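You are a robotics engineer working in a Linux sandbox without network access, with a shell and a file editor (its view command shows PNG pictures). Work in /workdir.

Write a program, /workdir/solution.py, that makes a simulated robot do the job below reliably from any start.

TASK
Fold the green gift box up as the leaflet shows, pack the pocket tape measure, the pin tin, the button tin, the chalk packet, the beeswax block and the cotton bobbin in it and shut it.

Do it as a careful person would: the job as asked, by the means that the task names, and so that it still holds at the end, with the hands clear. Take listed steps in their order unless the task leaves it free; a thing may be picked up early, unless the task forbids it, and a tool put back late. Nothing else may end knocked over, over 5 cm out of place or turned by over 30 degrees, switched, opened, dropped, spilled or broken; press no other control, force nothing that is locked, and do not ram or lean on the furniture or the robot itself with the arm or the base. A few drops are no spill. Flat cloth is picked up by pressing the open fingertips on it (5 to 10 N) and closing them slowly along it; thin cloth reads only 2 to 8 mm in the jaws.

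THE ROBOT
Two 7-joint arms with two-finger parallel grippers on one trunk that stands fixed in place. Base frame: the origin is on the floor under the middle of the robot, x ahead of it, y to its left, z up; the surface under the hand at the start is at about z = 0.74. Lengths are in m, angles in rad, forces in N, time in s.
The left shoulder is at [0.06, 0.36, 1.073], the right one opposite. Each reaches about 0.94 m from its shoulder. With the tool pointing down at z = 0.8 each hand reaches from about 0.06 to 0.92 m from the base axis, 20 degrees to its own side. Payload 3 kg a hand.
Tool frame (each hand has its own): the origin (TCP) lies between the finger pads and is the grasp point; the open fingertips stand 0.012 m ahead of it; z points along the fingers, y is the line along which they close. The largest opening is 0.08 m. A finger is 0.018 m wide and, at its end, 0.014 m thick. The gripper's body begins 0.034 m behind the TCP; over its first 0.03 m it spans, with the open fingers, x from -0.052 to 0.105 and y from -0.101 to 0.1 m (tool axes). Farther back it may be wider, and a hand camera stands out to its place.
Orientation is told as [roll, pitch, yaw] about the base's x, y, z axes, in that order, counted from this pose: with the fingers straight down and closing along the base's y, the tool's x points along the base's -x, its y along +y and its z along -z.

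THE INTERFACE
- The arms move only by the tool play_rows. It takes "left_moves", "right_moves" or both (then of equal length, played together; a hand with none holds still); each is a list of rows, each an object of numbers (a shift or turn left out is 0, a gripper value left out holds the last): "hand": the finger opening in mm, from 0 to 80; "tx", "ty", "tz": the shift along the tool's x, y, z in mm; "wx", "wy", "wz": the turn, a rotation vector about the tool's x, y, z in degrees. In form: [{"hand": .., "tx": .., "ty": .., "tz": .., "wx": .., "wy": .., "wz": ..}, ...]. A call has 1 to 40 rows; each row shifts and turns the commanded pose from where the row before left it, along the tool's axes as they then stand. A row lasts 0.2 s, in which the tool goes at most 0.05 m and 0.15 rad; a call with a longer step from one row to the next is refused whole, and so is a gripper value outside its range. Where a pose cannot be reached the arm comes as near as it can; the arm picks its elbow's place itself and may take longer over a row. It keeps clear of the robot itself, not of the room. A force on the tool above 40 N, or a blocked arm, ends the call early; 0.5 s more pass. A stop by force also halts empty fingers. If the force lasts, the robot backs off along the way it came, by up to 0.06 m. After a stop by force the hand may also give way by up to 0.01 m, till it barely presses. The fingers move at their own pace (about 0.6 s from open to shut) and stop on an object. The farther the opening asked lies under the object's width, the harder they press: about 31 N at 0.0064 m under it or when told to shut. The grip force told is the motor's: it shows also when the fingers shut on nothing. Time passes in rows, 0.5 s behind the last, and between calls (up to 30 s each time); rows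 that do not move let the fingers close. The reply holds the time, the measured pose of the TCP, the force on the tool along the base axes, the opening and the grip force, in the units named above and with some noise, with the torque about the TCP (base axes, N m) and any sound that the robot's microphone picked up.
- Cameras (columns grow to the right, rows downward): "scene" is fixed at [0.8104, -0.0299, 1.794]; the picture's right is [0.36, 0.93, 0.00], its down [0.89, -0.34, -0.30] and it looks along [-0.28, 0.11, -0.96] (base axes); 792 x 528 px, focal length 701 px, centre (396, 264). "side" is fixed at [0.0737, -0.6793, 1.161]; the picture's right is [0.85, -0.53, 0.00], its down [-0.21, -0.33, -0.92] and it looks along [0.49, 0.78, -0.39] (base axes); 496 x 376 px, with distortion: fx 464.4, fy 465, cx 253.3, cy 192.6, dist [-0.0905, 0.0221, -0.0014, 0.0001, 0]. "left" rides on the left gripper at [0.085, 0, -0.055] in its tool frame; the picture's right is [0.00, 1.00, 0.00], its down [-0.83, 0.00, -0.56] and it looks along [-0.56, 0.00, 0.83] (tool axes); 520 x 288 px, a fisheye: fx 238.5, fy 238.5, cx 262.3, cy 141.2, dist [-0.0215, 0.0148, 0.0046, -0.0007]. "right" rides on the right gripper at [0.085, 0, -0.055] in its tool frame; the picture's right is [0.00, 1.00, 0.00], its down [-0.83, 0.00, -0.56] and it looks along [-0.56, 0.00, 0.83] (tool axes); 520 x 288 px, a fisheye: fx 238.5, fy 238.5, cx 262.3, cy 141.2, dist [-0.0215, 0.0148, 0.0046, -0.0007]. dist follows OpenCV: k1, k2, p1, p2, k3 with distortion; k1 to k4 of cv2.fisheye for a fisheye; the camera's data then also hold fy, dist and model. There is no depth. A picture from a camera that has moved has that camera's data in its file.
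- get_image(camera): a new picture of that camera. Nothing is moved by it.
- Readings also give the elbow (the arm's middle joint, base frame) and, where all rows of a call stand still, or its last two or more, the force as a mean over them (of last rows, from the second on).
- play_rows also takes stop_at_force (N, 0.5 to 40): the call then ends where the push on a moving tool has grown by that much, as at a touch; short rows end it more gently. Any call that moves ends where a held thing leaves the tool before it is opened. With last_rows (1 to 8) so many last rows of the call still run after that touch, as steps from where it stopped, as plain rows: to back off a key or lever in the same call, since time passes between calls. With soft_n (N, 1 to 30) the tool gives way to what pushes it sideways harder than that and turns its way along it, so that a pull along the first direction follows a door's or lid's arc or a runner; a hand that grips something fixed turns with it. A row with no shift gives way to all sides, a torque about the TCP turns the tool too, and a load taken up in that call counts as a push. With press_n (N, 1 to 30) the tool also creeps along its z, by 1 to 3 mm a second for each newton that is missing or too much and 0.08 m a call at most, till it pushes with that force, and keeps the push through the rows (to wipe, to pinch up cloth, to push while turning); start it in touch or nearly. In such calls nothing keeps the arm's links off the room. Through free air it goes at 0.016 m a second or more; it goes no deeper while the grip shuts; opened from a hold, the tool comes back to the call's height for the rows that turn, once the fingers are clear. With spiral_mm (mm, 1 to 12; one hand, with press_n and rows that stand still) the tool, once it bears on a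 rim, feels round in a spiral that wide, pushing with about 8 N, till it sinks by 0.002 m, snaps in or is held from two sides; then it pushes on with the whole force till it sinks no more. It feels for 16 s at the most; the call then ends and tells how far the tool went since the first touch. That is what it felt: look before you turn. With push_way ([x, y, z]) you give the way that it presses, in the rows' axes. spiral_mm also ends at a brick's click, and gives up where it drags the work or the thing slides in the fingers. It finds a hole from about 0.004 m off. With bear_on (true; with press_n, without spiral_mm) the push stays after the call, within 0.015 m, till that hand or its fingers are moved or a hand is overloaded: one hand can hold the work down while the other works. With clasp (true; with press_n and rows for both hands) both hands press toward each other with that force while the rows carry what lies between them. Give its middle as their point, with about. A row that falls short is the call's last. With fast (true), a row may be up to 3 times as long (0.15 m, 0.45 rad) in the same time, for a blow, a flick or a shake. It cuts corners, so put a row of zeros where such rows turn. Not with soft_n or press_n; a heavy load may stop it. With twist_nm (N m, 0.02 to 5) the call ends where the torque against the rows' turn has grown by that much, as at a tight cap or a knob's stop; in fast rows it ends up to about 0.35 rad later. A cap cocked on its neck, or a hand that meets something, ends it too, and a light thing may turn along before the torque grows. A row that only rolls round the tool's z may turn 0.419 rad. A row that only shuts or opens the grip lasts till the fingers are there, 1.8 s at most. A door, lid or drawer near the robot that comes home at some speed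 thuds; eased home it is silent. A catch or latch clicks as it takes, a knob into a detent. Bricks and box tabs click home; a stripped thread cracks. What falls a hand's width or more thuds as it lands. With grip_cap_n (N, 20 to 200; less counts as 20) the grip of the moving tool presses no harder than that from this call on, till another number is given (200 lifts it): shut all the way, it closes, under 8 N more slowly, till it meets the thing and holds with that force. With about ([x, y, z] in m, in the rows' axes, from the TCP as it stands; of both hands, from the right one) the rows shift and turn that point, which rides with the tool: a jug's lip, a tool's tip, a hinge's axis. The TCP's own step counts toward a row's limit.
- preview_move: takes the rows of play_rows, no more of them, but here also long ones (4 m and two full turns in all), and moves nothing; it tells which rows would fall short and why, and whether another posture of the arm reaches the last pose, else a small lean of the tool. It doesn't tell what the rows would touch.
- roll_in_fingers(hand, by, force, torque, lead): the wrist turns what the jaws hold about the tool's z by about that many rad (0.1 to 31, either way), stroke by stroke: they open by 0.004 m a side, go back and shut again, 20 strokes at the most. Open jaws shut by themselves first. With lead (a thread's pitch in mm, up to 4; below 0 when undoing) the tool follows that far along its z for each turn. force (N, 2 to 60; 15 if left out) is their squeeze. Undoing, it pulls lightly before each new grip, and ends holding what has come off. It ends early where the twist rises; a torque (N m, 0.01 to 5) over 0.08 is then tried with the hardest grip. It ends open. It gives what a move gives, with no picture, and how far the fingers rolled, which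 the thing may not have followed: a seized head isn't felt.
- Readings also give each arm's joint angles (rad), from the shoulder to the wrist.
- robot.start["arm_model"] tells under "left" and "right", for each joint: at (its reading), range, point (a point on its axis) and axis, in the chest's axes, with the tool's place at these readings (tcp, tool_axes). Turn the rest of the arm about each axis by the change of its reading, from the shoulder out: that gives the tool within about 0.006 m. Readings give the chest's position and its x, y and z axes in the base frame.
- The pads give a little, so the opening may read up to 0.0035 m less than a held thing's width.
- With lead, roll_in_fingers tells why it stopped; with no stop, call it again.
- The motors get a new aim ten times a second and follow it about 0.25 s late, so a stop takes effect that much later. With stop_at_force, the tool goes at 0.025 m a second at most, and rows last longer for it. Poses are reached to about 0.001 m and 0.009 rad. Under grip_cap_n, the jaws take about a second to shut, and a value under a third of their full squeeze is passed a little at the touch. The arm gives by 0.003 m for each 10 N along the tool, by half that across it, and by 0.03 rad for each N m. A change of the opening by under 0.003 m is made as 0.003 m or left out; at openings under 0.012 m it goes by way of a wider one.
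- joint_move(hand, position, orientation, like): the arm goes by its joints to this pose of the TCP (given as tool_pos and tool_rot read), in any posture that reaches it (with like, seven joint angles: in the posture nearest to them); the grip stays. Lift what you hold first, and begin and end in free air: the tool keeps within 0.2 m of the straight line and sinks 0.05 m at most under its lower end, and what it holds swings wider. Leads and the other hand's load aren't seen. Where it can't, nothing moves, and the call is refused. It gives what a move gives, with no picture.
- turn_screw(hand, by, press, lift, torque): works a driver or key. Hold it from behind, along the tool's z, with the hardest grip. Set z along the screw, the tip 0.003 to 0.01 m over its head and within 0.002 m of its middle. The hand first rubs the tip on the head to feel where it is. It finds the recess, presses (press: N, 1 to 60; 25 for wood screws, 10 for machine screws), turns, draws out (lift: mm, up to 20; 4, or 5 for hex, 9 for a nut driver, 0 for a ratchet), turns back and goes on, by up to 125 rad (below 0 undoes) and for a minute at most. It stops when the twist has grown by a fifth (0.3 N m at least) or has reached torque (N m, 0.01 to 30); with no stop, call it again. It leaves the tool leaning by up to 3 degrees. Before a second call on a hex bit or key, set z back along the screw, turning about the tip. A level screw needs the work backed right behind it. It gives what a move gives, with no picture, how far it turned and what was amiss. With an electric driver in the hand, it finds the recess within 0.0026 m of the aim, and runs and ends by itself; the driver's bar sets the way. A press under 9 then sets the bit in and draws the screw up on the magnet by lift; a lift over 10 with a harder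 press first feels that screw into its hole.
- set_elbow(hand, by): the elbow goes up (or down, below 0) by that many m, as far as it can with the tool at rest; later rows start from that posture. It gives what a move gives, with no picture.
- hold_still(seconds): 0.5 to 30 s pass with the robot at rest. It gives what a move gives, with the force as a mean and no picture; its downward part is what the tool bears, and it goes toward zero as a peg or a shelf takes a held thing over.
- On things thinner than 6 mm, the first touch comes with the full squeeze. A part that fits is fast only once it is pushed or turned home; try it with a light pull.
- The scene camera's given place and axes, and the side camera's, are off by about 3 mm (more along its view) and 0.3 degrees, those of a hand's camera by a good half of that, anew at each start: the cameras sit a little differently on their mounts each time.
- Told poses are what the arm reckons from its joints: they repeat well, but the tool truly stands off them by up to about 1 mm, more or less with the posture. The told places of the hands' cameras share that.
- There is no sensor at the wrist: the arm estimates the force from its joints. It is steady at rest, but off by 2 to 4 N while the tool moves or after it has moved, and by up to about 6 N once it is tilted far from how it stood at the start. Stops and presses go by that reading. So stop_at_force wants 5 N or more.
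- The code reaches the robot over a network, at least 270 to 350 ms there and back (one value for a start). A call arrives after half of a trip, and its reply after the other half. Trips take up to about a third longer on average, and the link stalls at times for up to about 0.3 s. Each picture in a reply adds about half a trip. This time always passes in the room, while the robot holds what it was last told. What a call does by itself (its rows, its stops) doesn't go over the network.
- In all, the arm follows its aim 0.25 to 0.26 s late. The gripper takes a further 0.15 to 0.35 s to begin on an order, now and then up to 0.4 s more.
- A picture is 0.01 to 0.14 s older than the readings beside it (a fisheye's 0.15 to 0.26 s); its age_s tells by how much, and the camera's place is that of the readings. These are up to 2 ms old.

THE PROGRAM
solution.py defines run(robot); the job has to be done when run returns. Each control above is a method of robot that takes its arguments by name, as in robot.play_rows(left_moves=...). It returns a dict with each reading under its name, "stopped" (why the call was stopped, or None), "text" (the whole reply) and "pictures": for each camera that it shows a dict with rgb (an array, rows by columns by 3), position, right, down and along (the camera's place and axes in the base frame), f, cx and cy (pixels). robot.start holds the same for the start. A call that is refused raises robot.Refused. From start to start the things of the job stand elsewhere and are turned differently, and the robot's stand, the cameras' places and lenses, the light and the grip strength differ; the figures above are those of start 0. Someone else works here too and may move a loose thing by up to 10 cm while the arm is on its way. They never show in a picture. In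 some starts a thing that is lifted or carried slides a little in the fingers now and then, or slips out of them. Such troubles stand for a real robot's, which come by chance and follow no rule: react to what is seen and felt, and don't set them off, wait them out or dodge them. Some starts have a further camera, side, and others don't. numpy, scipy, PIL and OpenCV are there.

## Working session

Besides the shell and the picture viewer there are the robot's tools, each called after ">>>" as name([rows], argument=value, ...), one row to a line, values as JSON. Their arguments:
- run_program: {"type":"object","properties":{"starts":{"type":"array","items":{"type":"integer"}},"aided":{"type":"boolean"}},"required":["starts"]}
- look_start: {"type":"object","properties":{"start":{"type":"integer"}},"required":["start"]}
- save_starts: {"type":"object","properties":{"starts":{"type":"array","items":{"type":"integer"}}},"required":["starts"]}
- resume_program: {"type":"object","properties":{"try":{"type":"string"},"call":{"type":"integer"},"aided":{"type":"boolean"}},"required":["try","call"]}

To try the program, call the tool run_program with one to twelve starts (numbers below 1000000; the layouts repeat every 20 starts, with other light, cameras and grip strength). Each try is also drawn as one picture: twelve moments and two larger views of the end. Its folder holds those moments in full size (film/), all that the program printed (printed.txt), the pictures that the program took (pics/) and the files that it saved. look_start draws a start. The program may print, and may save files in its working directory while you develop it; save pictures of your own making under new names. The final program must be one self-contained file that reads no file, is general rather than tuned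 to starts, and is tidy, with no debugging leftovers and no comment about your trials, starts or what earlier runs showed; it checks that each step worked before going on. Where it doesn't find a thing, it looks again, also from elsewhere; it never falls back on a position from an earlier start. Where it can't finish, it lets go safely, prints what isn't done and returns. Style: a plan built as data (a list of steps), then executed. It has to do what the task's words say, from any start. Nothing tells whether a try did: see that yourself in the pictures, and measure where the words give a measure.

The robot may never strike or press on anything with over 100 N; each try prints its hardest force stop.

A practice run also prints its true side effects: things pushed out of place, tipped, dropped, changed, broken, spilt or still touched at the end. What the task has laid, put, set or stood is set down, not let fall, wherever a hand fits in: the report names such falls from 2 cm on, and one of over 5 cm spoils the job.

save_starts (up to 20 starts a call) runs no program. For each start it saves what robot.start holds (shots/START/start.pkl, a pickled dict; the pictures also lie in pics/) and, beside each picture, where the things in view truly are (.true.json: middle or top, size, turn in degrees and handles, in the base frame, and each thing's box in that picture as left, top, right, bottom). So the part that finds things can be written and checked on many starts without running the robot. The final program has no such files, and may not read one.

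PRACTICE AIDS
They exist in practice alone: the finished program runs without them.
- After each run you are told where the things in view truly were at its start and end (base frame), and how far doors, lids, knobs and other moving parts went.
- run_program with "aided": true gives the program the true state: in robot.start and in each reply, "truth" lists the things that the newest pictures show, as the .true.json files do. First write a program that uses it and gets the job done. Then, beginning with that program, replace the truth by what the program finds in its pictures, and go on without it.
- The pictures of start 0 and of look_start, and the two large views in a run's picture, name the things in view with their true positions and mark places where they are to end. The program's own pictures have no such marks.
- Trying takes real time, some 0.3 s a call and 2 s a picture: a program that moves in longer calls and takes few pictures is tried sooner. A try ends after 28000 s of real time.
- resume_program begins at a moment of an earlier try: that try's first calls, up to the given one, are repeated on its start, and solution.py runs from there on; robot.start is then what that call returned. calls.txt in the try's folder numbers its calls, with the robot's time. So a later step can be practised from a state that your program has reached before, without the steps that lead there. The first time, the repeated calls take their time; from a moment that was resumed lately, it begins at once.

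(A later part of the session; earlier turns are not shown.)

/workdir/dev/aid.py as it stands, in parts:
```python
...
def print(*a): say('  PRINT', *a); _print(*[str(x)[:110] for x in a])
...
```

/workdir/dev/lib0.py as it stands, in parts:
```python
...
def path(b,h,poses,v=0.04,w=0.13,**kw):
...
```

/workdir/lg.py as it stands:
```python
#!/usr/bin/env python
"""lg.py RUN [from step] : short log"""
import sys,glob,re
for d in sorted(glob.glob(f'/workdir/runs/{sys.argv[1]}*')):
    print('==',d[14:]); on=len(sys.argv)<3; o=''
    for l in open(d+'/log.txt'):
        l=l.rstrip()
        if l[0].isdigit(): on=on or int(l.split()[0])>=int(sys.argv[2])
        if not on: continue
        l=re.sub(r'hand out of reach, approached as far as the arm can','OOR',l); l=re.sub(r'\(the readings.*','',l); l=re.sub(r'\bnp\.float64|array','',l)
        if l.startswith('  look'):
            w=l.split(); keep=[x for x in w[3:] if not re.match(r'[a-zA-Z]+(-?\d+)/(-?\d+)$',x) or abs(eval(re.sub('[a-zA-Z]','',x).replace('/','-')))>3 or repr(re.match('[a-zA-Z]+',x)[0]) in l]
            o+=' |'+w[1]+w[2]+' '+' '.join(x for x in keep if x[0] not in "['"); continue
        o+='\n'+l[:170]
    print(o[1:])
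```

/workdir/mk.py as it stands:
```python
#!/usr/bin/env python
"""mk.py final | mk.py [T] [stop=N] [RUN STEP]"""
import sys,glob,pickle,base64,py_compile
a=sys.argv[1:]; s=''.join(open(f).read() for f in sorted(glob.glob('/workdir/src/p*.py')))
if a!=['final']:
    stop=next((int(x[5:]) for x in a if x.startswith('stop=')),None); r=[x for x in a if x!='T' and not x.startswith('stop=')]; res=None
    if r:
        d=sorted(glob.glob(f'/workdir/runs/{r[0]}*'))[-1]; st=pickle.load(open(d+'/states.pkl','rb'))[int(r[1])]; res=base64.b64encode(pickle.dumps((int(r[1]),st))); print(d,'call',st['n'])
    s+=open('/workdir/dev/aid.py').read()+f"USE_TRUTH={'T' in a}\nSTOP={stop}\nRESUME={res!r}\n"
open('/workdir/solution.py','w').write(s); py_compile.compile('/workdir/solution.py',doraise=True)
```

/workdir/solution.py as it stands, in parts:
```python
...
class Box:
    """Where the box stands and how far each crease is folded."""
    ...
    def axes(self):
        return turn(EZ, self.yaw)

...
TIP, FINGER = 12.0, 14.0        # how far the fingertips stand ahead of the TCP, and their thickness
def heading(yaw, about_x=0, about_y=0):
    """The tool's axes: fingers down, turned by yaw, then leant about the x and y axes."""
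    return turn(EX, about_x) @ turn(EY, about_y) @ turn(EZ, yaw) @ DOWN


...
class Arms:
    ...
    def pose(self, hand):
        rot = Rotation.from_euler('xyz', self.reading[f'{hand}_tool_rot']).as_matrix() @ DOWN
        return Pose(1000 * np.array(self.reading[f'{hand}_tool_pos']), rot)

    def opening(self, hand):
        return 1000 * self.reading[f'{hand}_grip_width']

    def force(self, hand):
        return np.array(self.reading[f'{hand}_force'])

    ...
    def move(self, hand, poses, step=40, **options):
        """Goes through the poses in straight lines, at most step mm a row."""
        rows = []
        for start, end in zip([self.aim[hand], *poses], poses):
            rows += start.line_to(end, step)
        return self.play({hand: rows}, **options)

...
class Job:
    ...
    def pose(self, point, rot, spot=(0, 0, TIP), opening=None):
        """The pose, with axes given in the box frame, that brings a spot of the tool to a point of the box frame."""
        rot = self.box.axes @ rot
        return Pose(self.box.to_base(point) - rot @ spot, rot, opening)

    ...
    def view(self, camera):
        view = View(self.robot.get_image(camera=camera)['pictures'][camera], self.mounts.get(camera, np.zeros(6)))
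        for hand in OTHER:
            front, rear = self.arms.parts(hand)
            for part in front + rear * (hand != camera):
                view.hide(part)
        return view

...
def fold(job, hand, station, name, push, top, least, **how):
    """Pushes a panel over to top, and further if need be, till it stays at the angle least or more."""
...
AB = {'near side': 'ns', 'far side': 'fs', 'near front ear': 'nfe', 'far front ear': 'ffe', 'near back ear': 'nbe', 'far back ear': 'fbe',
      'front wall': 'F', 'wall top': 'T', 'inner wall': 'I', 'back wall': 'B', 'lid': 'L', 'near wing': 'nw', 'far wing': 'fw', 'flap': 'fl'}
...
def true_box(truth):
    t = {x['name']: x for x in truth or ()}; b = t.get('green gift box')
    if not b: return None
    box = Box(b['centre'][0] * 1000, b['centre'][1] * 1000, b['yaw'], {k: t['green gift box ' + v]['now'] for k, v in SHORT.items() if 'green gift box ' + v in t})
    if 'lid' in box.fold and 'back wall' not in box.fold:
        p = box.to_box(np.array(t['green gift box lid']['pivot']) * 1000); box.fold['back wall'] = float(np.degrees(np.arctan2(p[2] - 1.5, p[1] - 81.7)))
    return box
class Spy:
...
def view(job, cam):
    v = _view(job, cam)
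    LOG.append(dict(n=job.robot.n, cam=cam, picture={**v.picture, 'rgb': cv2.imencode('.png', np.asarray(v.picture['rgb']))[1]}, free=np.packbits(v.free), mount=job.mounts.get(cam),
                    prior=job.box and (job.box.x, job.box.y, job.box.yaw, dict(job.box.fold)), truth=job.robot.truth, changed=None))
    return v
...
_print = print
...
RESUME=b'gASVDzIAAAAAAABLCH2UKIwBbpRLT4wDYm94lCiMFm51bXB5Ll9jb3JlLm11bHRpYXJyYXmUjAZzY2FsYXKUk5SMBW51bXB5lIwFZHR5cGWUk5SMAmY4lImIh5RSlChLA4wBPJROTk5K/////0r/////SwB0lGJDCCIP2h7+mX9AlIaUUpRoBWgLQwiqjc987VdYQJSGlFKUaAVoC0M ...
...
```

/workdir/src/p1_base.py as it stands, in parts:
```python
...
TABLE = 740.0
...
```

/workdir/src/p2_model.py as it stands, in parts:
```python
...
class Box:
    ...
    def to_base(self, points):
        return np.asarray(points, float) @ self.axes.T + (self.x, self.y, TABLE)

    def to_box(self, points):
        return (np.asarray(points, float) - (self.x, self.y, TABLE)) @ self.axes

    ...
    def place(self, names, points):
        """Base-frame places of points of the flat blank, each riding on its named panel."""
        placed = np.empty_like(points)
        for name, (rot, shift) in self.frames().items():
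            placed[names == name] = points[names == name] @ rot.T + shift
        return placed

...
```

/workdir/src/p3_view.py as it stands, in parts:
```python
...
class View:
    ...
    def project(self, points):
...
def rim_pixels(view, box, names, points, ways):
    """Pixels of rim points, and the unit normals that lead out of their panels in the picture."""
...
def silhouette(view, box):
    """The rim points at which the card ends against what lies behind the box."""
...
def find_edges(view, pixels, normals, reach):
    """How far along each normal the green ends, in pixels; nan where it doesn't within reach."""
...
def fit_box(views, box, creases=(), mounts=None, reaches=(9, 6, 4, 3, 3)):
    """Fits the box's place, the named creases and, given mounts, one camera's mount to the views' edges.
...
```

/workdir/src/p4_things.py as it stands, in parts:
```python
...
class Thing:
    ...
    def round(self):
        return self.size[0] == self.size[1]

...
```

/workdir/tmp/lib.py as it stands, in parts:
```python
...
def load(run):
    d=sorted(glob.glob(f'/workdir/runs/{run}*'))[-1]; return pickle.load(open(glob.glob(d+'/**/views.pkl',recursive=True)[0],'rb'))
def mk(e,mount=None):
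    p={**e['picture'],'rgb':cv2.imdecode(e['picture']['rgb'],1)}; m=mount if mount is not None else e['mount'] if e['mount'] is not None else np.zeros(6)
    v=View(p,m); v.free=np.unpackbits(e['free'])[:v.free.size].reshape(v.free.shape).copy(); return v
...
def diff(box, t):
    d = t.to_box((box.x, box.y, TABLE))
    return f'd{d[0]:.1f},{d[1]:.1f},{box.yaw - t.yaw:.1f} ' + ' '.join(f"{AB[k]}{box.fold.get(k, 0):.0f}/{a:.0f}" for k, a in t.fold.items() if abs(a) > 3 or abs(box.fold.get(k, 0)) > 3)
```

```bash
cd /workdir && ls dev; tail -60 runs/044_start11/solution.py 2>/dev/null | head -80; ./lg.py 066
```

```text
aid.py
cam.py
e1.py
e10.py
e11.py
e12.py
e13.py
e14.py
e15.py
e16.py
e17.py
e18.py
e19.py
e2.py
e20.py
e21.py
e22.py
e23.py
e24.py
e25.py
e26.py
e27.py
e28.py
e29.py
e3.py
e30.py
e31.py
e32.py
e33.py
e34.py
e35.py
e36.py
e37.py
e38.py
e39.py
e4.py
e40.py
e5.py
e6.py
e7.py
e7b.py
e8.py
e9.py
f1.py
f2.py
geo.py
kin.py
lib0.py
pre.py
s1.py
x1.py
    k=0.6*top-20; p=at(k,14); o.append(tr(b.last)[24:])
    path(b,h,[at(a,0 if a0 else 9*(1-(a-k)/(cur-k))) for a in np.arange(cur,k,-12)]+[p,(p[0]+[0,0,0.06],p[1])]); print(nm,*o,'REST',tr(b.last))
def ear(b,h,sx,sy,top=150,s=72,r=40,B=None):
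    B=B or box(b); ey=np.array([0,sy,0.]); R=rv(np.cross(UP,ey),12)@hand_R(ey); z=25
    nm=('left','right')[sx>0]+(' front',' back')[sy>0]+' ear'
    def at(a,r=r): return B.tip(sx*(91.5+35/np.tan(np.radians(s))-r*np.sin(np.radians(a))),sy*(78.4+r*np.cos(np.radians(a))),z,R)
    p=at(-42); path(b,h,[(p[0]+[0,0,0.06],p[1],0),p]); need(b,'',nm,cams=(h,'scene')); o=[]; cur=-42
    for t in (30,75,top-25):
        path(b,h,[at(a) for a in np.linspace(cur,t,int((t-cur)/10)+2)[1:]]); cur=t; o.append(f"[{t} {tr(b.last)[24:]} F{np.round(b.last[h+'_force']).tolist()}]")
    p=at(35); path(b,h,[at(a) for a in np.arange(cur,40,-15)]+[p,(p[0]+[0,0,0.06],p[1])]); print(nm,*o,'REST',tr(b.last))
def unclamp(b,h): up(b,h,0.012,0.004); up(b,h,0.08)
def ear(b,h,sx,sy,top=150,s=74,B=None,logs=(15,40,90,120)):
    B=B or box(b); nm=('left','right')[sx>0]+(' front',' back')[sy>0]+' ear'
    S=np.radians(s); u=np.array([sx*np.cos(S),0,np.sin(S)]); n=np.array([-sx*np.sin(S),0,np.cos(S)]); e=np.array([0,sy,0.])
    def at(a,away=0):
        r=np.interp(a,[50,110],[50,42]); A=np.radians(a); ln=np.interp(a,[40,130],[22,-15])
        d=e*np.cos(A)+n*np.sin(A); m=e*np.sin(A)-n*np.cos(A)
        R=Ry(sx*ln)@O(0); l=R.T@m; off=np.array([9*np.tanh(-l[0]*4),14*np.tanh(-l[1]*4),12])
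        p=np.array([sx*91.5,sy*78.4,1.5])+u*np.interp(a,[30,90],[22,14])+d*r+m*(1.5+away)
        return B.tip(*p,R,off)
    p=at(0,22); path(b,h,[(p[0]+[0,0,0.06],p[1],0),p]); need(b,'',nm,cams=(h,'scene')); o=[]; cur=0
    for t in (*logs,top):
        path(b,h,[at(a) for a in np.linspace(cur,t,int((t-cur)/8)+2)]); cur=t; o.append(f"[{t} {tr(b.last)[22:]} F{np.round(b.last[h+'_force']).tolist()}]")
    b.last=b.r.hold_still(seconds=4)
    p=at(75,14); path(b,h,[at(a) for a in np.arange(cur,80,-15)]+[p,(p[0]+[0,0,0.06],p[1])]); print(nm,*o,'REST',tr(b.last))

def A3(b): return ' '.join(f"{k}{ang(b.last,n):.0f}" for k,n in (('F','front wall'),('T','wall top'),('I','inner wall'),('e','right front ear'),('e','left front ear'),('s','right side'),('s','left side')) if T(b.last,n))
def snd(b): return [l[:120] for l in b.last['text'].split('\n') if 'sound' in l or 'click' in l or 'heard' in l]
def front(b,B,h='right',L=105.4,pre=4.5):
    def pose(y,z,ln=0,w=0): return (*B.tip(0,y,z,Ry(ln)@O(0),(0,14+w/2,12)),w)
    path(b,h,[pose(-195,90),pose(-192,5)]); need(b,'','front wall','wall top','inner wall',cams=('right','side','scene')); f0=B.R.T@b.last[h+'_force']
    def log(t):
        f=B.R.T@b.last[h+'_force']-f0; print(t,A3(b),f"F{f[1]:.0f},{f[2]:.0f} w{b.last[h+'_grip_width']*1000:.1f} g{b.last[h+'_grasp_force']:.0f}",np.round(B.inv(T(b.last,'')['centre'])).tolist(),*snd(b))
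    path(b,h,[pose(-190,-0.7),pose(-187+pre,-0.7),pose(-187+pre,0.7)],v=0.0015)
    def at(a):
        x,z=edge(a,L); return pose(-81.6-x+np.interp(a,[0,10,40,60],[pre,pre+2,pre+2,2]),z+np.interp(a,[35,80],[0.7,-11]),np.interp(a,[0.5,4.5,55,80],[0,18,18,0]))
    cur=0
    for t in (6,40,80):
        path(b,h,[at(a) for a in np.linspace(cur,t,int((t-cur)/(0.7 if t<7 else 2.5))+2)[1:]]); cur=t
    W=46
    path(b,h,[pose(-98,94,0,W)],v=0.01)
    for y,z in ((-72,94),(-55,87),(-41,76),(-33,64),(-36,57)):
        path(b,h,[pose(y,z,0,W)],v=0.005); log((y,z))
    for y,z,w in ((-38,46,40),(-42,37,33),(-49,30,25),(-53,30,20),(-56,33,16),(-58,35,12),(-59.5,35,8)):
        path(b,h,[pose(y,z,0,w)],v=0.002); log((y,z,w))
        if b.last['stopped']: return
    b.last=b.r.hold_still(seconds=3); log('hold')
    jaws(b,h,40); log('open'); up(b,h,0.1); log('up')
def run(robot):
    b=Bot(robot); see(b,'right'); B=box(b); h='right'
    def pose(z): return (*B.tip(0,-77,z,O(0)),0)
    def log(t):
        f=B.R.T@b.last[h+'_force']; print(t,A3(b),f"F{f[1]:.0f},{f[2]:.0f}",np.round(B.inv(T(b.last,'')['centre'])).tolist(),*snd(b))
    path(b,h,[pose(65)])
    for z in (55,53,51,49,47,45):
        path(b,h,[pose(z)],v=0.002); log(z)
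    print(b.last['text'][-400:],[k for k in b.last if 'left' not in k and 'right' not in k])
    b.last=b.r.hold_still(seconds=4); log('hold')
    up(b,h,0.06); log('up'); b.pic('right'); b.pic('side')
    b.last=b.r.hold_still(seconds=10); log('hold')
== 066_start11
0 find the blank and the things call 0 t0 None
1 slide the blank within reach call 18 t34 501,97,2 |21l d-0.9,2.1,-0.4
2 start the far side call 21 t41 500,97,2 |24l d0.1,1.6,-0.1 |28r d-1.0,2.3,0.4 |36r d-0.7,1.7,0.4 fs30/30
3 start the near side call 36 t77 500,97,1 |44r d-0.4,1.6,0.3 ns35/27
4 stand the near side up call 44 t101 505,98,2 |49l d-0.4,1.8,-0.3 |53r d0.0,1.5,0.1 |60r d0.4,1.7,0.2 ns82/82
5 stand the far side up call 60 t140 504,98,2 |67r d0.5,1.5,0.2 fs81/81
6 turn the far front ear in call 67 t163 504,98,2 |73r d1.9,1.0,0.0 ffe82/82
7 turn the near front ear in call 73 t186 506,97,2 |79r d0.6,0.4,0.3
8 fold the front wall over the ears call 79 t209 506,97,2 |81r d0.9,0.5,0.3
  ! 89 stopped in row 5 (right hand): the force on the tool passed its limit at 43 N 
  PRINT fold the front wall over the ears: stopped in row 5 (right hand): the force on the tool passed its limit at 43 N  |96l d0.0,2.3,0.2 F1/53 T0/31 I0/6 |100r d-0.2,1.5,0.3
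  ! 108 stopped in row 8 (right hand): the held thing left the tool; the commanded pose is now the measured one
  PRINT fold the front wall over the ears: stopped in row 8 (right hand): the held thing left the tool; the commanded pose is now the measured one
  ! 111 stopped in row 2 (left hand): the force on the tool passed its limit at 40 N  |116l d-0.1,2.3,0.3 T31/53 I6/23 |120r d0.1,2.8,0.5
  ! 128 stopped in row 4 (right hand): the force on the tool passed its limit at 44 N 
  PRINT fold the front wall over the ears: stopped in row 4 (right hand): the force on the tool passed its limit at 44 N 
  PRINT Not done from 8 fold the front wall over the ears
== 066_start13
0 find the blank and the things call 0 t0 None
1 slide the blank within reach call 16 t34 601,271,30 |19l d-0.4,1.1,0.3 |25l d-0.3,0.2,0.1 |31l d0.4,1.0,-0.1 |37l d0.3,0.9,0.2 |43l d-0.4,0.3,0.5 |49l d-0.6,0.5,0.1 |55l d0.2,0.6,0.0
  PRINT slide the blank within reach: the box does not slide to its place |66l d-1.0,0.5,-0.1 |72l d-0.2,0.7,-0.3 |78l d-0.4,0.1,-0.0 |84l d-0.2,-0.0,0.3 |90l d-0.2,0.9,-0.1 |96l d-0.5,0.8,0.5 |102l d0.1,0.7,0.0
  PRINT slide the blank within reach: the box does not slide to its place |113l d-0.6,0.1,-0.3 |119l d-0.6,0.9,0.2 |125l d-0.1,1.0,-0.2 |131l d-0.6,0.7,0.3 |137l d0.2,0.7,-0.2 |143l d0.3,0.4,-0.5 |149l d-0.1,0.2,0.3
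  PRINT slide the blank within reach: the box does not slide to its place
  PRINT Not done from 1 slide the blank within reach
```

```bash
cd /workdir && cat > dev/x1.py <<'EOF'
def A3(job):
    t=true_box(job.robot.truth); f=job.box.axes.T@job.arms.force('right')
    return (' '.join(f"{AB[k]}{a:.0f}" for k,a in t.fold.items() if k in('front wall','wall top','inner wall','near front ear','far front ear','near side','far side')) if t else '')+f" F{f[1]:.0f},{f[2]:.0f} w{job.arms.opening('right'):.0f}"
def run(robot):
    import base64
    job = Job(Spy(robot)); first, st = pickle.loads(base64.b64decode(RESUME)); job.box = Box(*st['box']); job.mounts = st['mounts']; arms=job.arms; hand='right'
    job.view('right'); job.view('side')
    def tip(y, z, opening=0, lean=0): return job.pose((0, y, z), heading(0, 0, lean), (0, FINGER + opening / 2, TIP), opening)
    _print(A3(job))
    try:
        for y,z,w in PATH:
            arms.move(hand,[tip(y,z,w)],5 if z>55 else 2); _print((y,z,w),A3(job))
    except Trouble: _print('stop',A3(job))
EOF
./mk.py T 066_start11 8; cat dev/x1.py >> solution.py; echo "PATH=((-98,94,46),(-72,94,46),(-57,86,46),(-49,75,46),(-46,65,46),(-45,55,40),(-44,46,36),(-43,37,33),(-47,22,27),(-46, 14, 28), (-48, 12, 26),(-52, 13, 21), (-56, 14, 16), (-60, 15, 8), (-64, 15, 0))" >> solution.py
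```

```text
/workdir/runs/066_start11 call 79
```

>>> resume_program(try="066_start11", call=85, aided=true)

```text
start 11: the program ran to its end; ended at 258 s after 17 calls; force stops 0; side effects: gift box front is still touched; gift box inner is still touched; gift box lid is still touched; picture: runs/068_start11/film.png
truly, at the start (base frame, m): green gift box middle [0.501, 0.095, 0.741], turned 2.0 degrees; pocket tape measure middle [0.587, -0.342, 0.749], turned -22.0 degrees; green gift box inside top [0.501, 0.097, 0.743], turned 2.0 degrees; pin tin middle [0.53, -0.19, 0.748], turned 149.0 degrees; button tin middle [0.464, -0.265, 0.749], turned -102.0 degrees; chalk packet middle [0.452, -0.161, 0.748], turned 87.0 degrees; beeswax block middle [0.666, -0.098, 0.749], turned 93.0 degrees; cotton bobbin middle [0.708, -0.276, 0.749], turned 39.0 degrees; green gift box right back ear middle [0.614, 0.205, 0.741], turned to 0.0 degrees (shut 90.0, open 0.0); green gift box right side middle [0.618, 0.099, 0.741], turned to 0.0 degrees (shut 90.0, open 0.0); green gift box back wall middle [0.497, 0.202, 0.741], turned to -0.0 degrees (shut 90.0, open 0.0); green gift box right lid wing middle [0.6, 0.31, 0.741], turned to 0.0 degrees (shut 90.0, open 0.0); green gift box right front ear middle [0.621, -0.008, 0.741], turned to -0.0 degrees (shut 90.0, open 0.0); green gift box lid middle [0.494, 0.304, 0.741], turned to 0.0 degrees (shut 90.0, open 0.0); green gift box front wall middle [0.504, -0.011, 0.741], turned to -0.0 degrees (shut 90.0, open 0.0); green gift box wall top middle [0.505, -0.04, 0.741], turned to -0.0 degrees (shut 90.0, open 0.0)
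truly, at the end (base frame, m): green gift box middle [0.505, 0.096, 0.742], turned 2.0 degrees; pocket tape measure middle [0.587, -0.342, 0.749], turned -22.0 degrees; green gift box inside top [0.505, 0.098, 0.743], turned 2.0 degrees; pin tin middle [0.53, -0.19, 0.748], turned 149.0 degrees; button tin middle [0.464, -0.265, 0.749], turned -102.0 degrees; chalk packet middle [0.452, -0.161, 0.748], turned 87.0 degrees; beeswax block middle [0.666, -0.098, 0.749], turned 93.0 degrees; cotton bobbin middle [0.708, -0.276, 0.749], turned 39.0 degrees; green gift box inner wall middle [0.507, 0.025, 0.77], turned to 94.5 degrees (shut 90.0, open 0.0); green gift box front wall middle [0.508, 0.014, 0.767], turned to 89.0 degrees (shut 90.0, open 0.0); green gift box wall top middle [0.507, 0.018, 0.793], turned to 75.6 degrees (shut 90.0, open 0.0); green gift box back wall middle [0.501, 0.203, 0.741], turned to 0.2 degrees (shut 90.0, open 0.0); green gift box right front ear middle [0.57, 0.02, 0.768], turned to 89.5 degrees (shut 90.0, open 0.0); green gift box lid middle [0.497, 0.305, 0.741], turned to 0.0 degrees (shut 90.0, open 0.0); green gift box left front ear middle [0.445, 0.016, 0.768], turned to 89.5 degrees (shut 90.0, open 0.0); green gift box right back ear middle [0.593, 0.206, 0.766], turned to -1.0 degrees (shut 90.0, open 0.0)
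truly, parts that move: green gift box right back ear turns from 90 (shut) to 0 (open) degrees: 0 at the start, -1 to 0 on the way, -1 at the end; green gift box right side turns from 90 (shut) to 0 (open) degrees: 0 at the start, 0 to 0 on the way, 0 at the end; green gift box back wall turns from 90 (shut) to 0 (open) degrees: -0 at the start, -0 to 0.3 on the way, 0.2 at the end; green gift box right lid wing turns from 90 (shut) to 0 (open) degrees: 0 at the start, 0 to 0 on the way, 0 at the end; green gift box right front ear turns from 90 (shut) to 0 (open) degrees: -0 at the start, -0 to 109.1 on the way, 89.5 at the end; green gift box lid turns from 90 (shut) to 0 (open) degrees: 0 at the start, 0 to 0 on the way, 0 at the end; green gift box front wall turns from 90 (shut) to 0 (open) degrees: -0 at the start, -0 to 94.2 on the way, 89 at the end; green gift box wall top turns from 90 (shut) to 0 (open) degrees: -0 at the start, -0 to 97.7 on the way, 75.6 at the end
nfe85 ffe84 F73 T8 I7 F-2,1 w0
(-98, 94, 46) ffe85 F76 T6 I5 F0,-1 w46
(-72, 94, 46) nfe92 ffe92 F91 T7 I6 F-4,1 w46
(-57, 86, 46) nfe110 ffe107 F94 T17 I13 F-0,4 w46
(-49, 75, 46) nfe106 ffe104 F94 T37 I13 F1,6 w46
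(-46, 65, 46) nfe104 ffe106 F91 T56 I14 F3,6 w46
(-45, 55, 40) nfe107 ffe109 F90 T70 I14 F2,8 w40
(-44, 46, 36) nfe91 ffe91 F89 T95 I11 F1,7 w36
(-43, 37, 33) nfe90 ffe90 F89 T98 I24 F2,9 w33
(-47, 22, 27) nfe90 ffe90 F89 T98 I53 F3,4 w28
(-46, 14, 28) nfe90 ffe90 F89 T97 I60 F3,4 w28
(-48, 12, 26) nfe90 ffe90 F89 T97 I62 F6,2 w26
(-52, 13, 21) nfe90 ffe90 F89 T96 I63 F10,-1 w24
(-56, 14, 16) nfe90 ffe90 F89 T84 I82 F5,-1 w20
(-60, 15, 8) nfe90 ffe90 F89 T76 I94 F2,0 w16
(-64, 15, 0) nfe90 ffe90 F89 T76 I94 F2,0 w16
```

```bash
cd /workdir && ls runs/066_start11/pics | wc -l; ls runs/066_start11/pics | head -8; sed -n 1,12p runs/066_start11/calls.txt | cut -c1-150; python - <<'EOF'
import re
L=open('/workdir/runs/066_start11/calls.txt').read().split('\n')
print(len(L)); print('\n'.join(l[:90] for l in L[20:45]))
EOF
python - <<'EOF'
import sys; sys.path.insert(0,'/workdir/tmp')
from lib import *
for e in load('066_start13'):
    t=true_box(e['truth'])
    if t and e['changed'] is not None: print(e['n'],f'{t.x:.1f},{t.y:.1f},{t.yaw:.1f}',end=' | ')
EOF
```

```text
58
000_left.json
000_left.png
000_right.json
000_right.png
000_scene.json
000_scene.png
000_side.json
000_side.png
1 0.2 s get_image
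2 4.9 s play_rows
3 5.2 s get_image
4 9.2 s play_rows
5 9.5 s get_image
6 12.6 s play_rows
7 12.8 s get_image
8 16.5 s play_rows
9 19.5 s play_rows
10 19.8 s get_image
11 22.8 s play_rows
12 23.1 s get_image
133
21 41.0 s get_image
22 43.6 s play_rows
23 45.6 s play_rows
24 46.0 s get_image
25 48.4 s play_rows
26 50.8 s play_rows
27 52.4 s play_rows
28 52.7 s get_image
29 56.7 s play_rows
30 58.5 s play_rows
31 62.1 s play_rows
32 68.3 s play_rows
33 71.1 s hold_still
34 74.2 s play_rows
35 77.0 s play_rows
36 77.3 s get_image
37 81.1 s play_rows
38 82.6 s play_rows
39 86.2 s play_rows
40 92.4 s play_rows
41 95.2 s hold_still
42 98.4 s play_rows
43 101.2 s play_rows
44 101.5 s get_image
45 104.2 s play_rows
19 602.0,271.0,30.0 | 25 560.0,250.0,20.0 | 31 538.0,258.0,14.0 | 37 542.0,241.0,9.0 | 43 530.0,245.0,5.0 | 49 524.0,250.0,2.0 | 55 530.0,235.0,-1.0 | 66 530.0,234.0,-2.0 | 72 529.0,233.0,-2.0 | 78 529.0,233.0,-3.0 | 84 529.0,232.0,-4.0 | 90 528.0,231.0,-4.0 | 96 528.0,231.0,-5.0 | 102 527.0,231.0,-5.0 | 113 527.0,231.0,-5.0 | 119 527.0,230.0,-6.0 | 125 526.0,230.0,-6.0 | 131 526.0,230.0,-7.0 | 137 525.0,230.0,-7.0 | 143 525.0,230.0,-7.0 | 149 525.0,230.0,-8.0 | 
```

```bash
cd /workdir && ls shots | tr '\n' ' '; python - <<'EOF'
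import cv2,numpy as np,glob,json
ims=[]
for s in range(20):
    im=cv2.imread(f'/workdir/shots/{s}/pics/000_scene.png'); im=cv2.resize(im,(396,264),interpolation=cv2.INTER_AREA); cv2.putText(im,str(s),(5,20),0,0.7,(0,255,255),2); ims.append(im)
cv2.imwrite('/workdir/tmp/a.jpg',np.vstack([np.hstack(ims[i:i+4]) for i in range(0,20,4)]))
EOF
```

```text
0 1 10 11 12 13 14 15 16 17 18 19 2 3 4 5 6 7 8 9 
```

View /workdir/tmp/a.jpg

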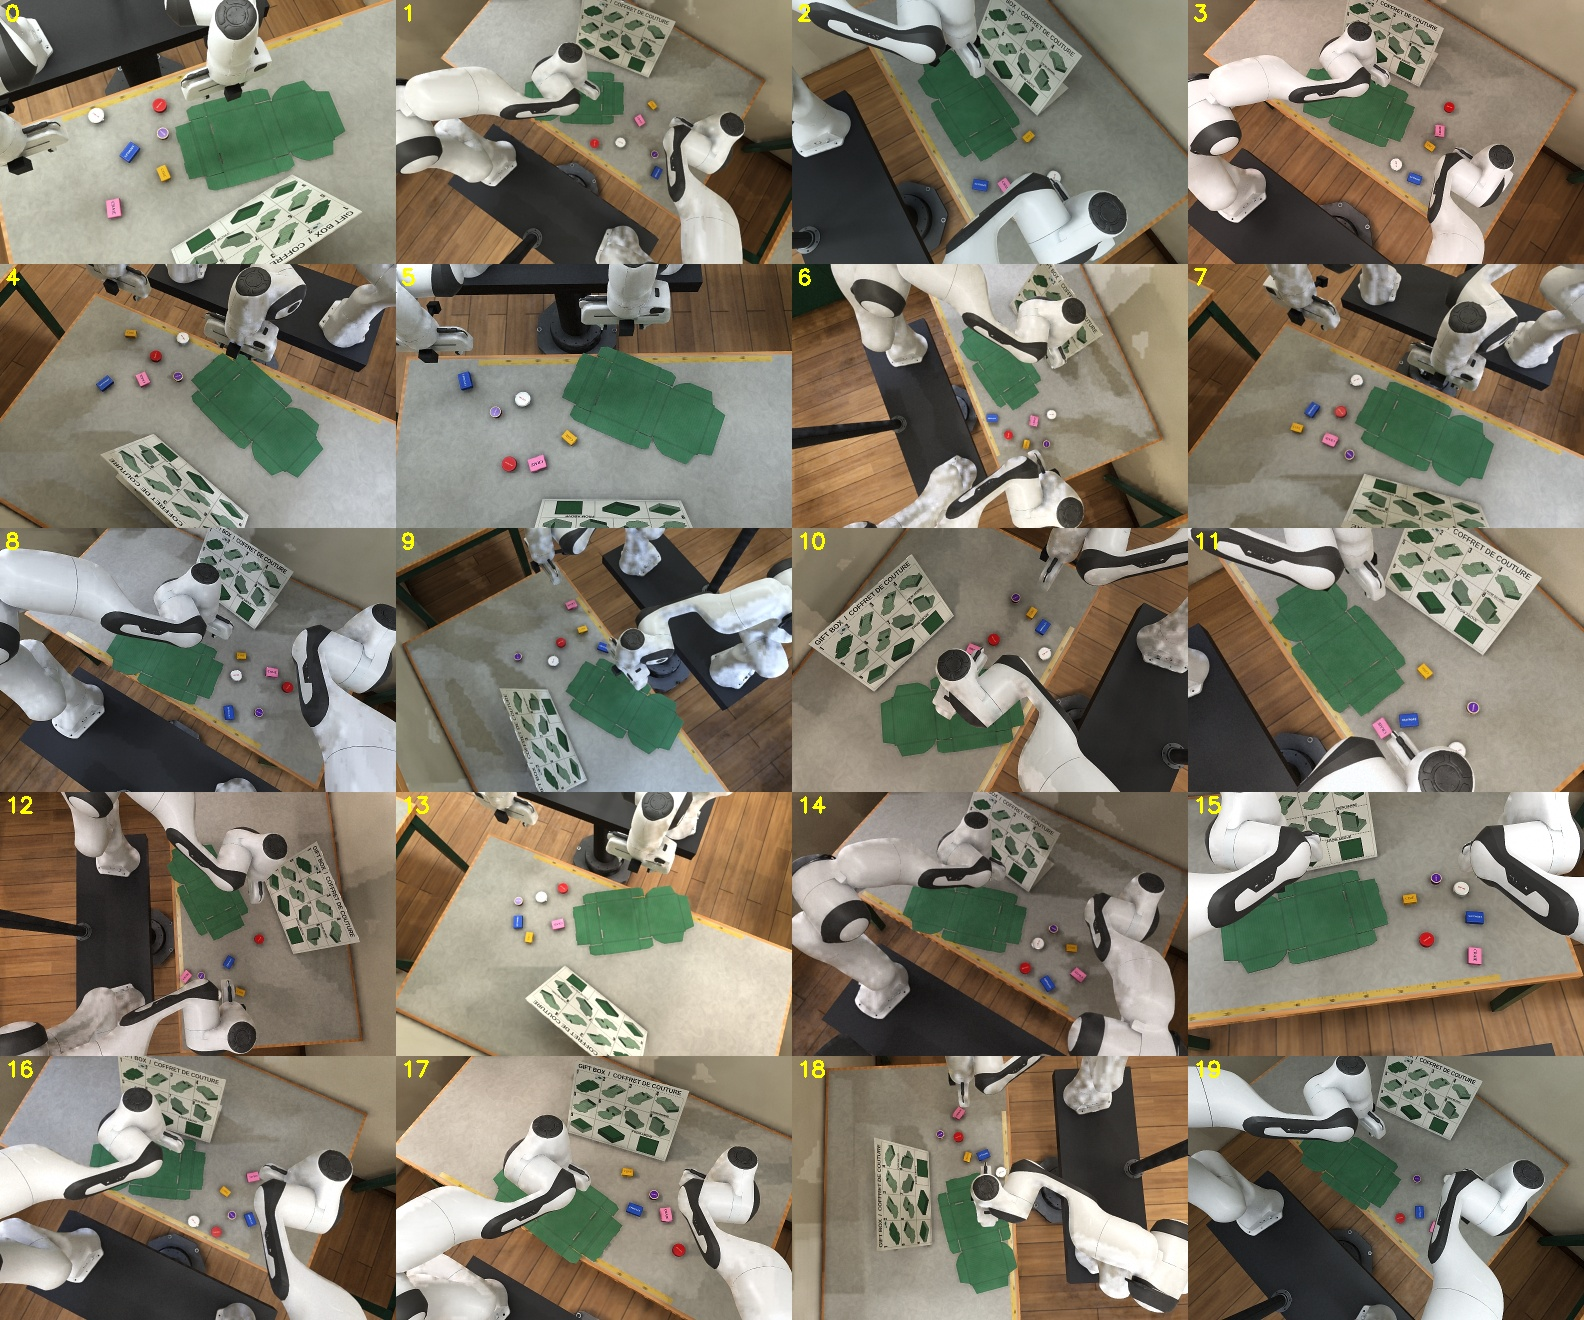

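```bash
cd /workdir && python - <<'EOF'
import pickle,json,numpy as np,glob
s=pickle.load(open('shots/0/start.pkl','rb'))
for h in ('left','right'):
    m=s['arm_model'][h]; J=m['joints'] if isinstance(m,dict) and 'joints' in m else m
    print(h,[ (j['range']) for j in J] if isinstance(J,list) else J.keys())
for k in range(20):
    s=pickle.load(open(f'shots/{k}/start.pkl','rb'))
    t={}
    for f in glob.glob(f'shots/{k}/pics/*.true.json'):
        d=json.load(open(f)); d=d if isinstance(d,list) else d.get('things',d)
        for x in d: t[x['name']]=x
    b=t['green gift box']; l=[x for n,x in t.items() if 'leaf' in n or 'sheet' in n]
    print(k,np.round(np.array(b['centre'])*1000)[:2],b['yaw'],[(np.round(np.array(x.get('centre',x.get('top')))*1000).tolist(),x.get('size'),x.get('yaw')) for x in l])
EOF
```

```text
left dict_keys(['at', 'range', 'point', 'axis', 'slides', 'tcp', 'tool_axes'])
right dict_keys(['at', 'range', 'point', 'axis', 'slides', 'tcp', 'tool_axes'])
0 [570. 203.] -6.0 []
1 [545. 175.] 32.0 []
2 [576. 108.] 1.0 [([844.0, 187.0, 873.0], [0.42, 0.193, 0.265], -79.0)]
3 [625. 158.] 13.0 [([911.0, 253.0, 873.0], [0.42, 0.193, 0.265], -83.0)]
4 [505. 113.] -20.0 []
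5 [588. 190.] -24.0 []
6 [466.  37.] 12.0 [([759.0, 191.0, 873.0], [0.42, 0.193, 0.265], -79.0)]
7 [569.  38.] 1.0 []
8 [390. 113.] 7.0 []
9 [563. 165.] 25.0 []
10 [541. 230.] -50.0 []
11 [501.  95.] 2.0 []
12 [486. 119.] 23.0 [([898.0, 53.0, 873.0], [0.42, 0.193, 0.265], -75.0)]
13 [602. 271.] 30.0 []
14 [477. 194.] 17.0 []
15 [637. 104.] 8.0 [([905.0, 130.0, 873.0], [0.42, 0.193, 0.265], -84.0)]
16 [509. 208.] 19.0 [([771.0, 280.0, 873.0], [0.42, 0.193, 0.265], -83.0)]
17 [465. 271.] -9.0 []
18 [569. 183.] 12.0 []
19 [464. 167.] 8.0 []
```

```bash
cd /workdir && python - <<'EOF'
import pickle,json,numpy as np,glob
s=pickle.load(open('shots/0/start.pkl','rb'))
for h in ('left','right'): print(h,s['arm_model'][h]['range'])
EOF
cat tmp/ed.py; cat tmp/fake.py | head -90
```

```text
left [[-2.86234, 2.86234], [-1.72788, 1.72788], [-2.86234, 2.86234], [0.10472, 3.03687], [-2.86234, 2.86234], [-0.57596, 3.12414], [-3.64774, 2.07694]]
right [[-2.86234, 2.86234], [-1.72788, 1.72788], [-2.86234, 2.86234], [0.10472, 3.03687], [-2.86234, 2.86234], [-0.57596, 3.12414], [-3.64774, 2.07694]]
def sub(f,*pairs):
    f='/workdir/src/'+f+'.py' if '/' not in f else f
    s=open(f).read()
    for a,b in zip(pairs[::2],pairs[1::2]):
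        assert a in s,a
        s=s.replace(a,b)
    open(f,'w').write(s)
"""kinematic dry run: which poses are out of reach, smallest hand gap"""
exec(open('tmp/lib.py').read())
sys.path.insert(0,'dev'); import kin, geo
ST=pickle.load(open('shots/11/start.pkl','rb')); ARM={h:kin.Arm(ST,h) for h in OTHER}
class Fake:
    Refused=RuntimeError
    def __init__(s,gaps): s.start=ST; s.r={**ST,'text':'heard: click, click'}; s.q={h:np.array(ST[h+'_joint angles']) for h in OTHER}; s.bad={}; s.what=''; s.gaps=gaps; s.n=0
    def play_rows(s,**kw):
        s.n+=1; rows={h:kw.get(h+'_moves',[]) for h in OTHER}
        for h in OTHER:
            p=np.array(s.r[h+'_tool_pos']); R=Rotation.from_euler('xyz',s.r[h+'_tool_rot']).as_matrix()@DOWN
            for k,r in enumerate(rows[h]):
                assert np.linalg.norm([r['tx'],r['ty'],r['tz']])<=50 and np.linalg.norm([r['wx'],r['wy'],r['wz']])<8.5
                p=p+R@[r['tx'],r['ty'],r['tz']]/1000; R=R@turn([r['wx'],r['wy'],r['wz']],1)
                if 'hand' in r: s.r[h+'_grip_width']=max(r['hand'],6)/1000
                if k%3==2 or k==len(rows[h])-1:
                    s.q[h],e=ARM[h].ik(s.q[h],p,R,12)
                    if e>0.003: s.bad[s.what+' '+h[0]]=max(s.bad.get(s.what+' '+h[0],0),round(e*1000))
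                    if s.gaps:
                        o=OTHER[h]; po=np.array(s.r[o+'_tool_pos'])
                        if np.linalg.norm(p-po)<0.3:
                            g=geo.handgap(p*1000,R,s.r[h+'_grip_width']*1000,po*1000,Rotation.from_euler('xyz',s.r[o+'_tool_rot']).as_matrix()@DOWN,s.r[o+'_grip_width']*1000)
                            if g[0]<28: s.bad[s.what+' gap']=min(s.bad.get(s.what+' gap',(99,)),g)
            s.r[h+'_tool_pos']=p; s.r[h+'_tool_rot']=Rotation.from_matrix(R@DOWN).as_euler('xyz')
        return dict(s.r)
    def hold_still(s,**k): return dict(s.r)
def dry(x,y,yaw,gaps=False):
    f=Fake(gaps); job=Job(f); job.box=Box(x,y,yaw); st={}
    def look(hand,*ch):
        for c in ch: job.expect({c:st.get(c,0)})
    job.look=look
    job.station('left',PARKED['left']); job.station('right',PARKED['right'])
    for step in PLAN:
        f.what=step.what
        if step.action in(survey,make_room): continue
        try:
            job.take_hold(step.hold)
            if step.action is fold:
                h,sta,name,push,top,least=step.arguments; job.station(h,sta); push(job,h,name,top,6.5,**step.options); job.station(h,sta); st[name]=0.58*top-3; job.expect(st)
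            elif step.action is raise_back:
                n=[0]
                def lk(hand,*c): job.expect({'back wall':43*n[0]}); n[0]=1
                job.look=lk; step.action(job,*step.arguments); job.look=lambda *a:None
            elif step.action is pack:
                th=step.arguments[0]; job.arms.travel('right',Pose(np.array([550,-150,760.]),heading(45),th.size[1])); put(job,th,th.size[1])
            else: step.action(job,*step.arguments)
        except Trouble as t: f.bad[step.what+' T']=str(t)
    return f.bad
if __name__=='__main__':
    a=list(map(float,sys.argv[1:]))
    for i in range(0,len(a),3): print(a[i:i+3],dry(*a[i:i+3],gaps=len(a)==3))
```

```bash
cd /workdir && cat > tmp/res.py <<'EOF'
exec(open('tmp/lib.py').read())
from collections import defaultdict
R=defaultdict(list); D=[]
for run in sys.argv[1:]:
    try: L=load(run)
    except Exception as e: print(run,e); continue
    for cam in ('left','right'):
        E=[e for e in L if e['cam']==cam and e['n']<13+3*(cam=='right') and e['prior']]
        E=E[:3]
        if len(E)<3: continue
        V=[mk(e,np.zeros(6)) for e in E]; t=next(filter(None,(true_box(e['truth']) for e in E)))
        m=np.zeros(6); b,sh=fit_box(V,Box(t.x,t.y,t.yaw),mounts=m); d=t.to_box((b.x,b.y,TABLE)); D.append(d[:2])
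        print(run,cam,diff(b,t),m.round(2),round(sh,2))
        for v in V:
            n,p,w=silhouette(v,b); px,nr=rim_pixels(v,b,n,p,w); o=find_edges(v,px,nr,4)
            s=((v.project(b.place(n,p+w))-px)*nr).sum(1)
            for nn,pp,ww,oo,ss in zip(n,p,w,o,s):
                if np.isfinite(oo) and ss>0.4:
                    far=(b.axes@ww)@(b.to_base(pp)-v.eye)>0
                    R[nn,tuple(np.round(ww[:2],1)+0),far].append(oo/ss)
print(np.mean(D,0))
for k in sorted({k[:2] for k in R}):
    print(k[0],[float(x) for x in k[1]],*[f'{"far" if f else "near"} {np.median(R[(*k,f)]):.1f}({len(R[(*k,f)])})' for f in (True,False) if len(R[(*k,f)])>8])
EOF
python tmp/res.py 061_start10 061_start13 061_start16 061_start17 061_start6 061_start8 066_start11 066_start13
```

```text
061_start10 left d-0.5,1.5,-0.5  [ 0.02  0.34 -0.38  0.04 -0.06  0.02] 0.99
061_start10 right d-0.3,1.8,-0.6  [ 1.   -1.23 -0.18 -0.12 -0.12 -0.06] 0.95
061_start13 left d-0.5,0.9,0.3  [ 0.11  0.7  -0.02  0.15 -0.02 -0.03] 0.99
061_start13 right d-0.8,-0.1,0.4  [0.09 2.52 0.15 0.29 0.09 0.05] 0.97
061_start16 left d-0.1,1.0,-0.1  [ 0.48 -0.51  1.18 -0.01 -0.07  0.04] 1.0
061_start16 right d0.7,0.9,-0.2  [ 0.58  2.02 -1.64  0.24 -0.14 -0.06] 0.97
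061_start17 left d-0.3,0.7,0.3  [-0.57  0.67 -0.73  0.12  0.04 -0.03] 1.0
061_start17 right d0.4,0.1,0.5  [-0.05  0.46 -1.73  0.07 -0.02  0.01] 0.97
061_start6 left d1.3,0.7,0.0  [ 0.19  0.23 -7.44  0.02 -0.08  0.01] 1.0
061_start8 left d-1.8,0.9,-0.0  [ 0.02  0.69  1.13  0.08 -0.04  0.  ] 1.0
061_start8 right d-0.3,1.4,-0.0  [ 0.51 -0.67 -2.78 -0.08 -0.02  0.01] 0.97
066_start11 left d-0.3,1.9,-0.2  [ 0.54 -0.05 -0.44  0.14 -0.01  0.06] 0.99
066_start11 right d-0.1,2.1,0.1  [ 0.91  0.79  0.19  0.14 -0.03  0.06] 0.97
066_start13 left d-0.5,0.7,0.3  [ 0.05  0.69  0.09  0.18 -0.04  0.01] 1.0
066_start13 right d-0.7,0.2,0.4  [0.3  2.51 0.37 0.28 0.06 0.04] 0.97
[-0.2382665   0.97236826]
far back ear [0.0, 1.0] far 0.1(73) near 0.1(68)
far back ear [0.9, 0.5] far -0.7(76)
far back ear [1.0, 0.0] far -0.5(217)
far front ear [0.0, -1.0] far 0.5(95) near 0.4(83)
far front ear [0.9, -0.5] far -0.5(61)
far front ear [1.0, 0.0] far -0.4(230)
far side [1.0, 0.0] far -0.0(1058)
far wing [0.4, 0.9] far -0.2(101) near -0.2(16)
far wing [0.5, -0.9] far 0.2(21) near -0.6(9)
far wing [0.8, -0.6] far -1.4(112) near -1.5(32)
far wing [1.0, -0.3] far 0.2(128)
far wing [1.0, 0.0] far -0.1(342)
flap [-1.0, 0.1] far -0.9(56) near -0.6(40)
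flap [-0.9, 0.4] far -1.7(51)
flap [0.0, 1.0] far 0.4(261) near 0.1(83)
flap [0.9, 0.4] far -1.6(48)
flap [1.0, 0.1] far -0.8(88)
front wall [0.0, -1.0] far 1.8(18)
inner wall [-1.0, 0.0] far 0.2(160) near 0.3(150)
inner wall [0.0, -1.0] far 0.3(590) near 0.3(336)
inner wall [1.0, 0.0] far 0.1(291)
lid [-1.0, 0.0] far 0.6(16) near 0.8(23)
lid [0.0, 1.0] far 0.8(23) near 1.1(12)
lid [1.0, 0.0] far 0.3(64)
near back ear [-1.0, 0.0] far -0.4(191) near -0.1(28)
near back ear [-0.9, 0.5] far -0.6(58) near -0.9(21)
near back ear [0.0, 1.0] far 0.5(54) near -0.1(75)
near front ear [-1.0, 0.0] far -0.5(203) near -0.7(32)
near front ear [-0.9, -0.5] far -0.7(59)
near front ear [0.0, -1.0] far 0.5(82) near 0.5(79)
near side [-1.0, 0.0] far -0.0(973) near 0.0(105)
near wing [-1.0, -0.3] far 0.6(60) near -0.2(62)
near wing [-1.0, 0.0] far -0.0(326) near -0.3(55)
near wing [-0.8, -0.6] far -1.0(58) near -1.3(69)
near wing [-0.5, -0.9] far 0.2(19) near 0.4(21)
near wing [-0.4, 0.9] far -0.0(95) near -0.3(40)
wall top [-1.0, 0.0]
wall top [1.0, 0.0]
```

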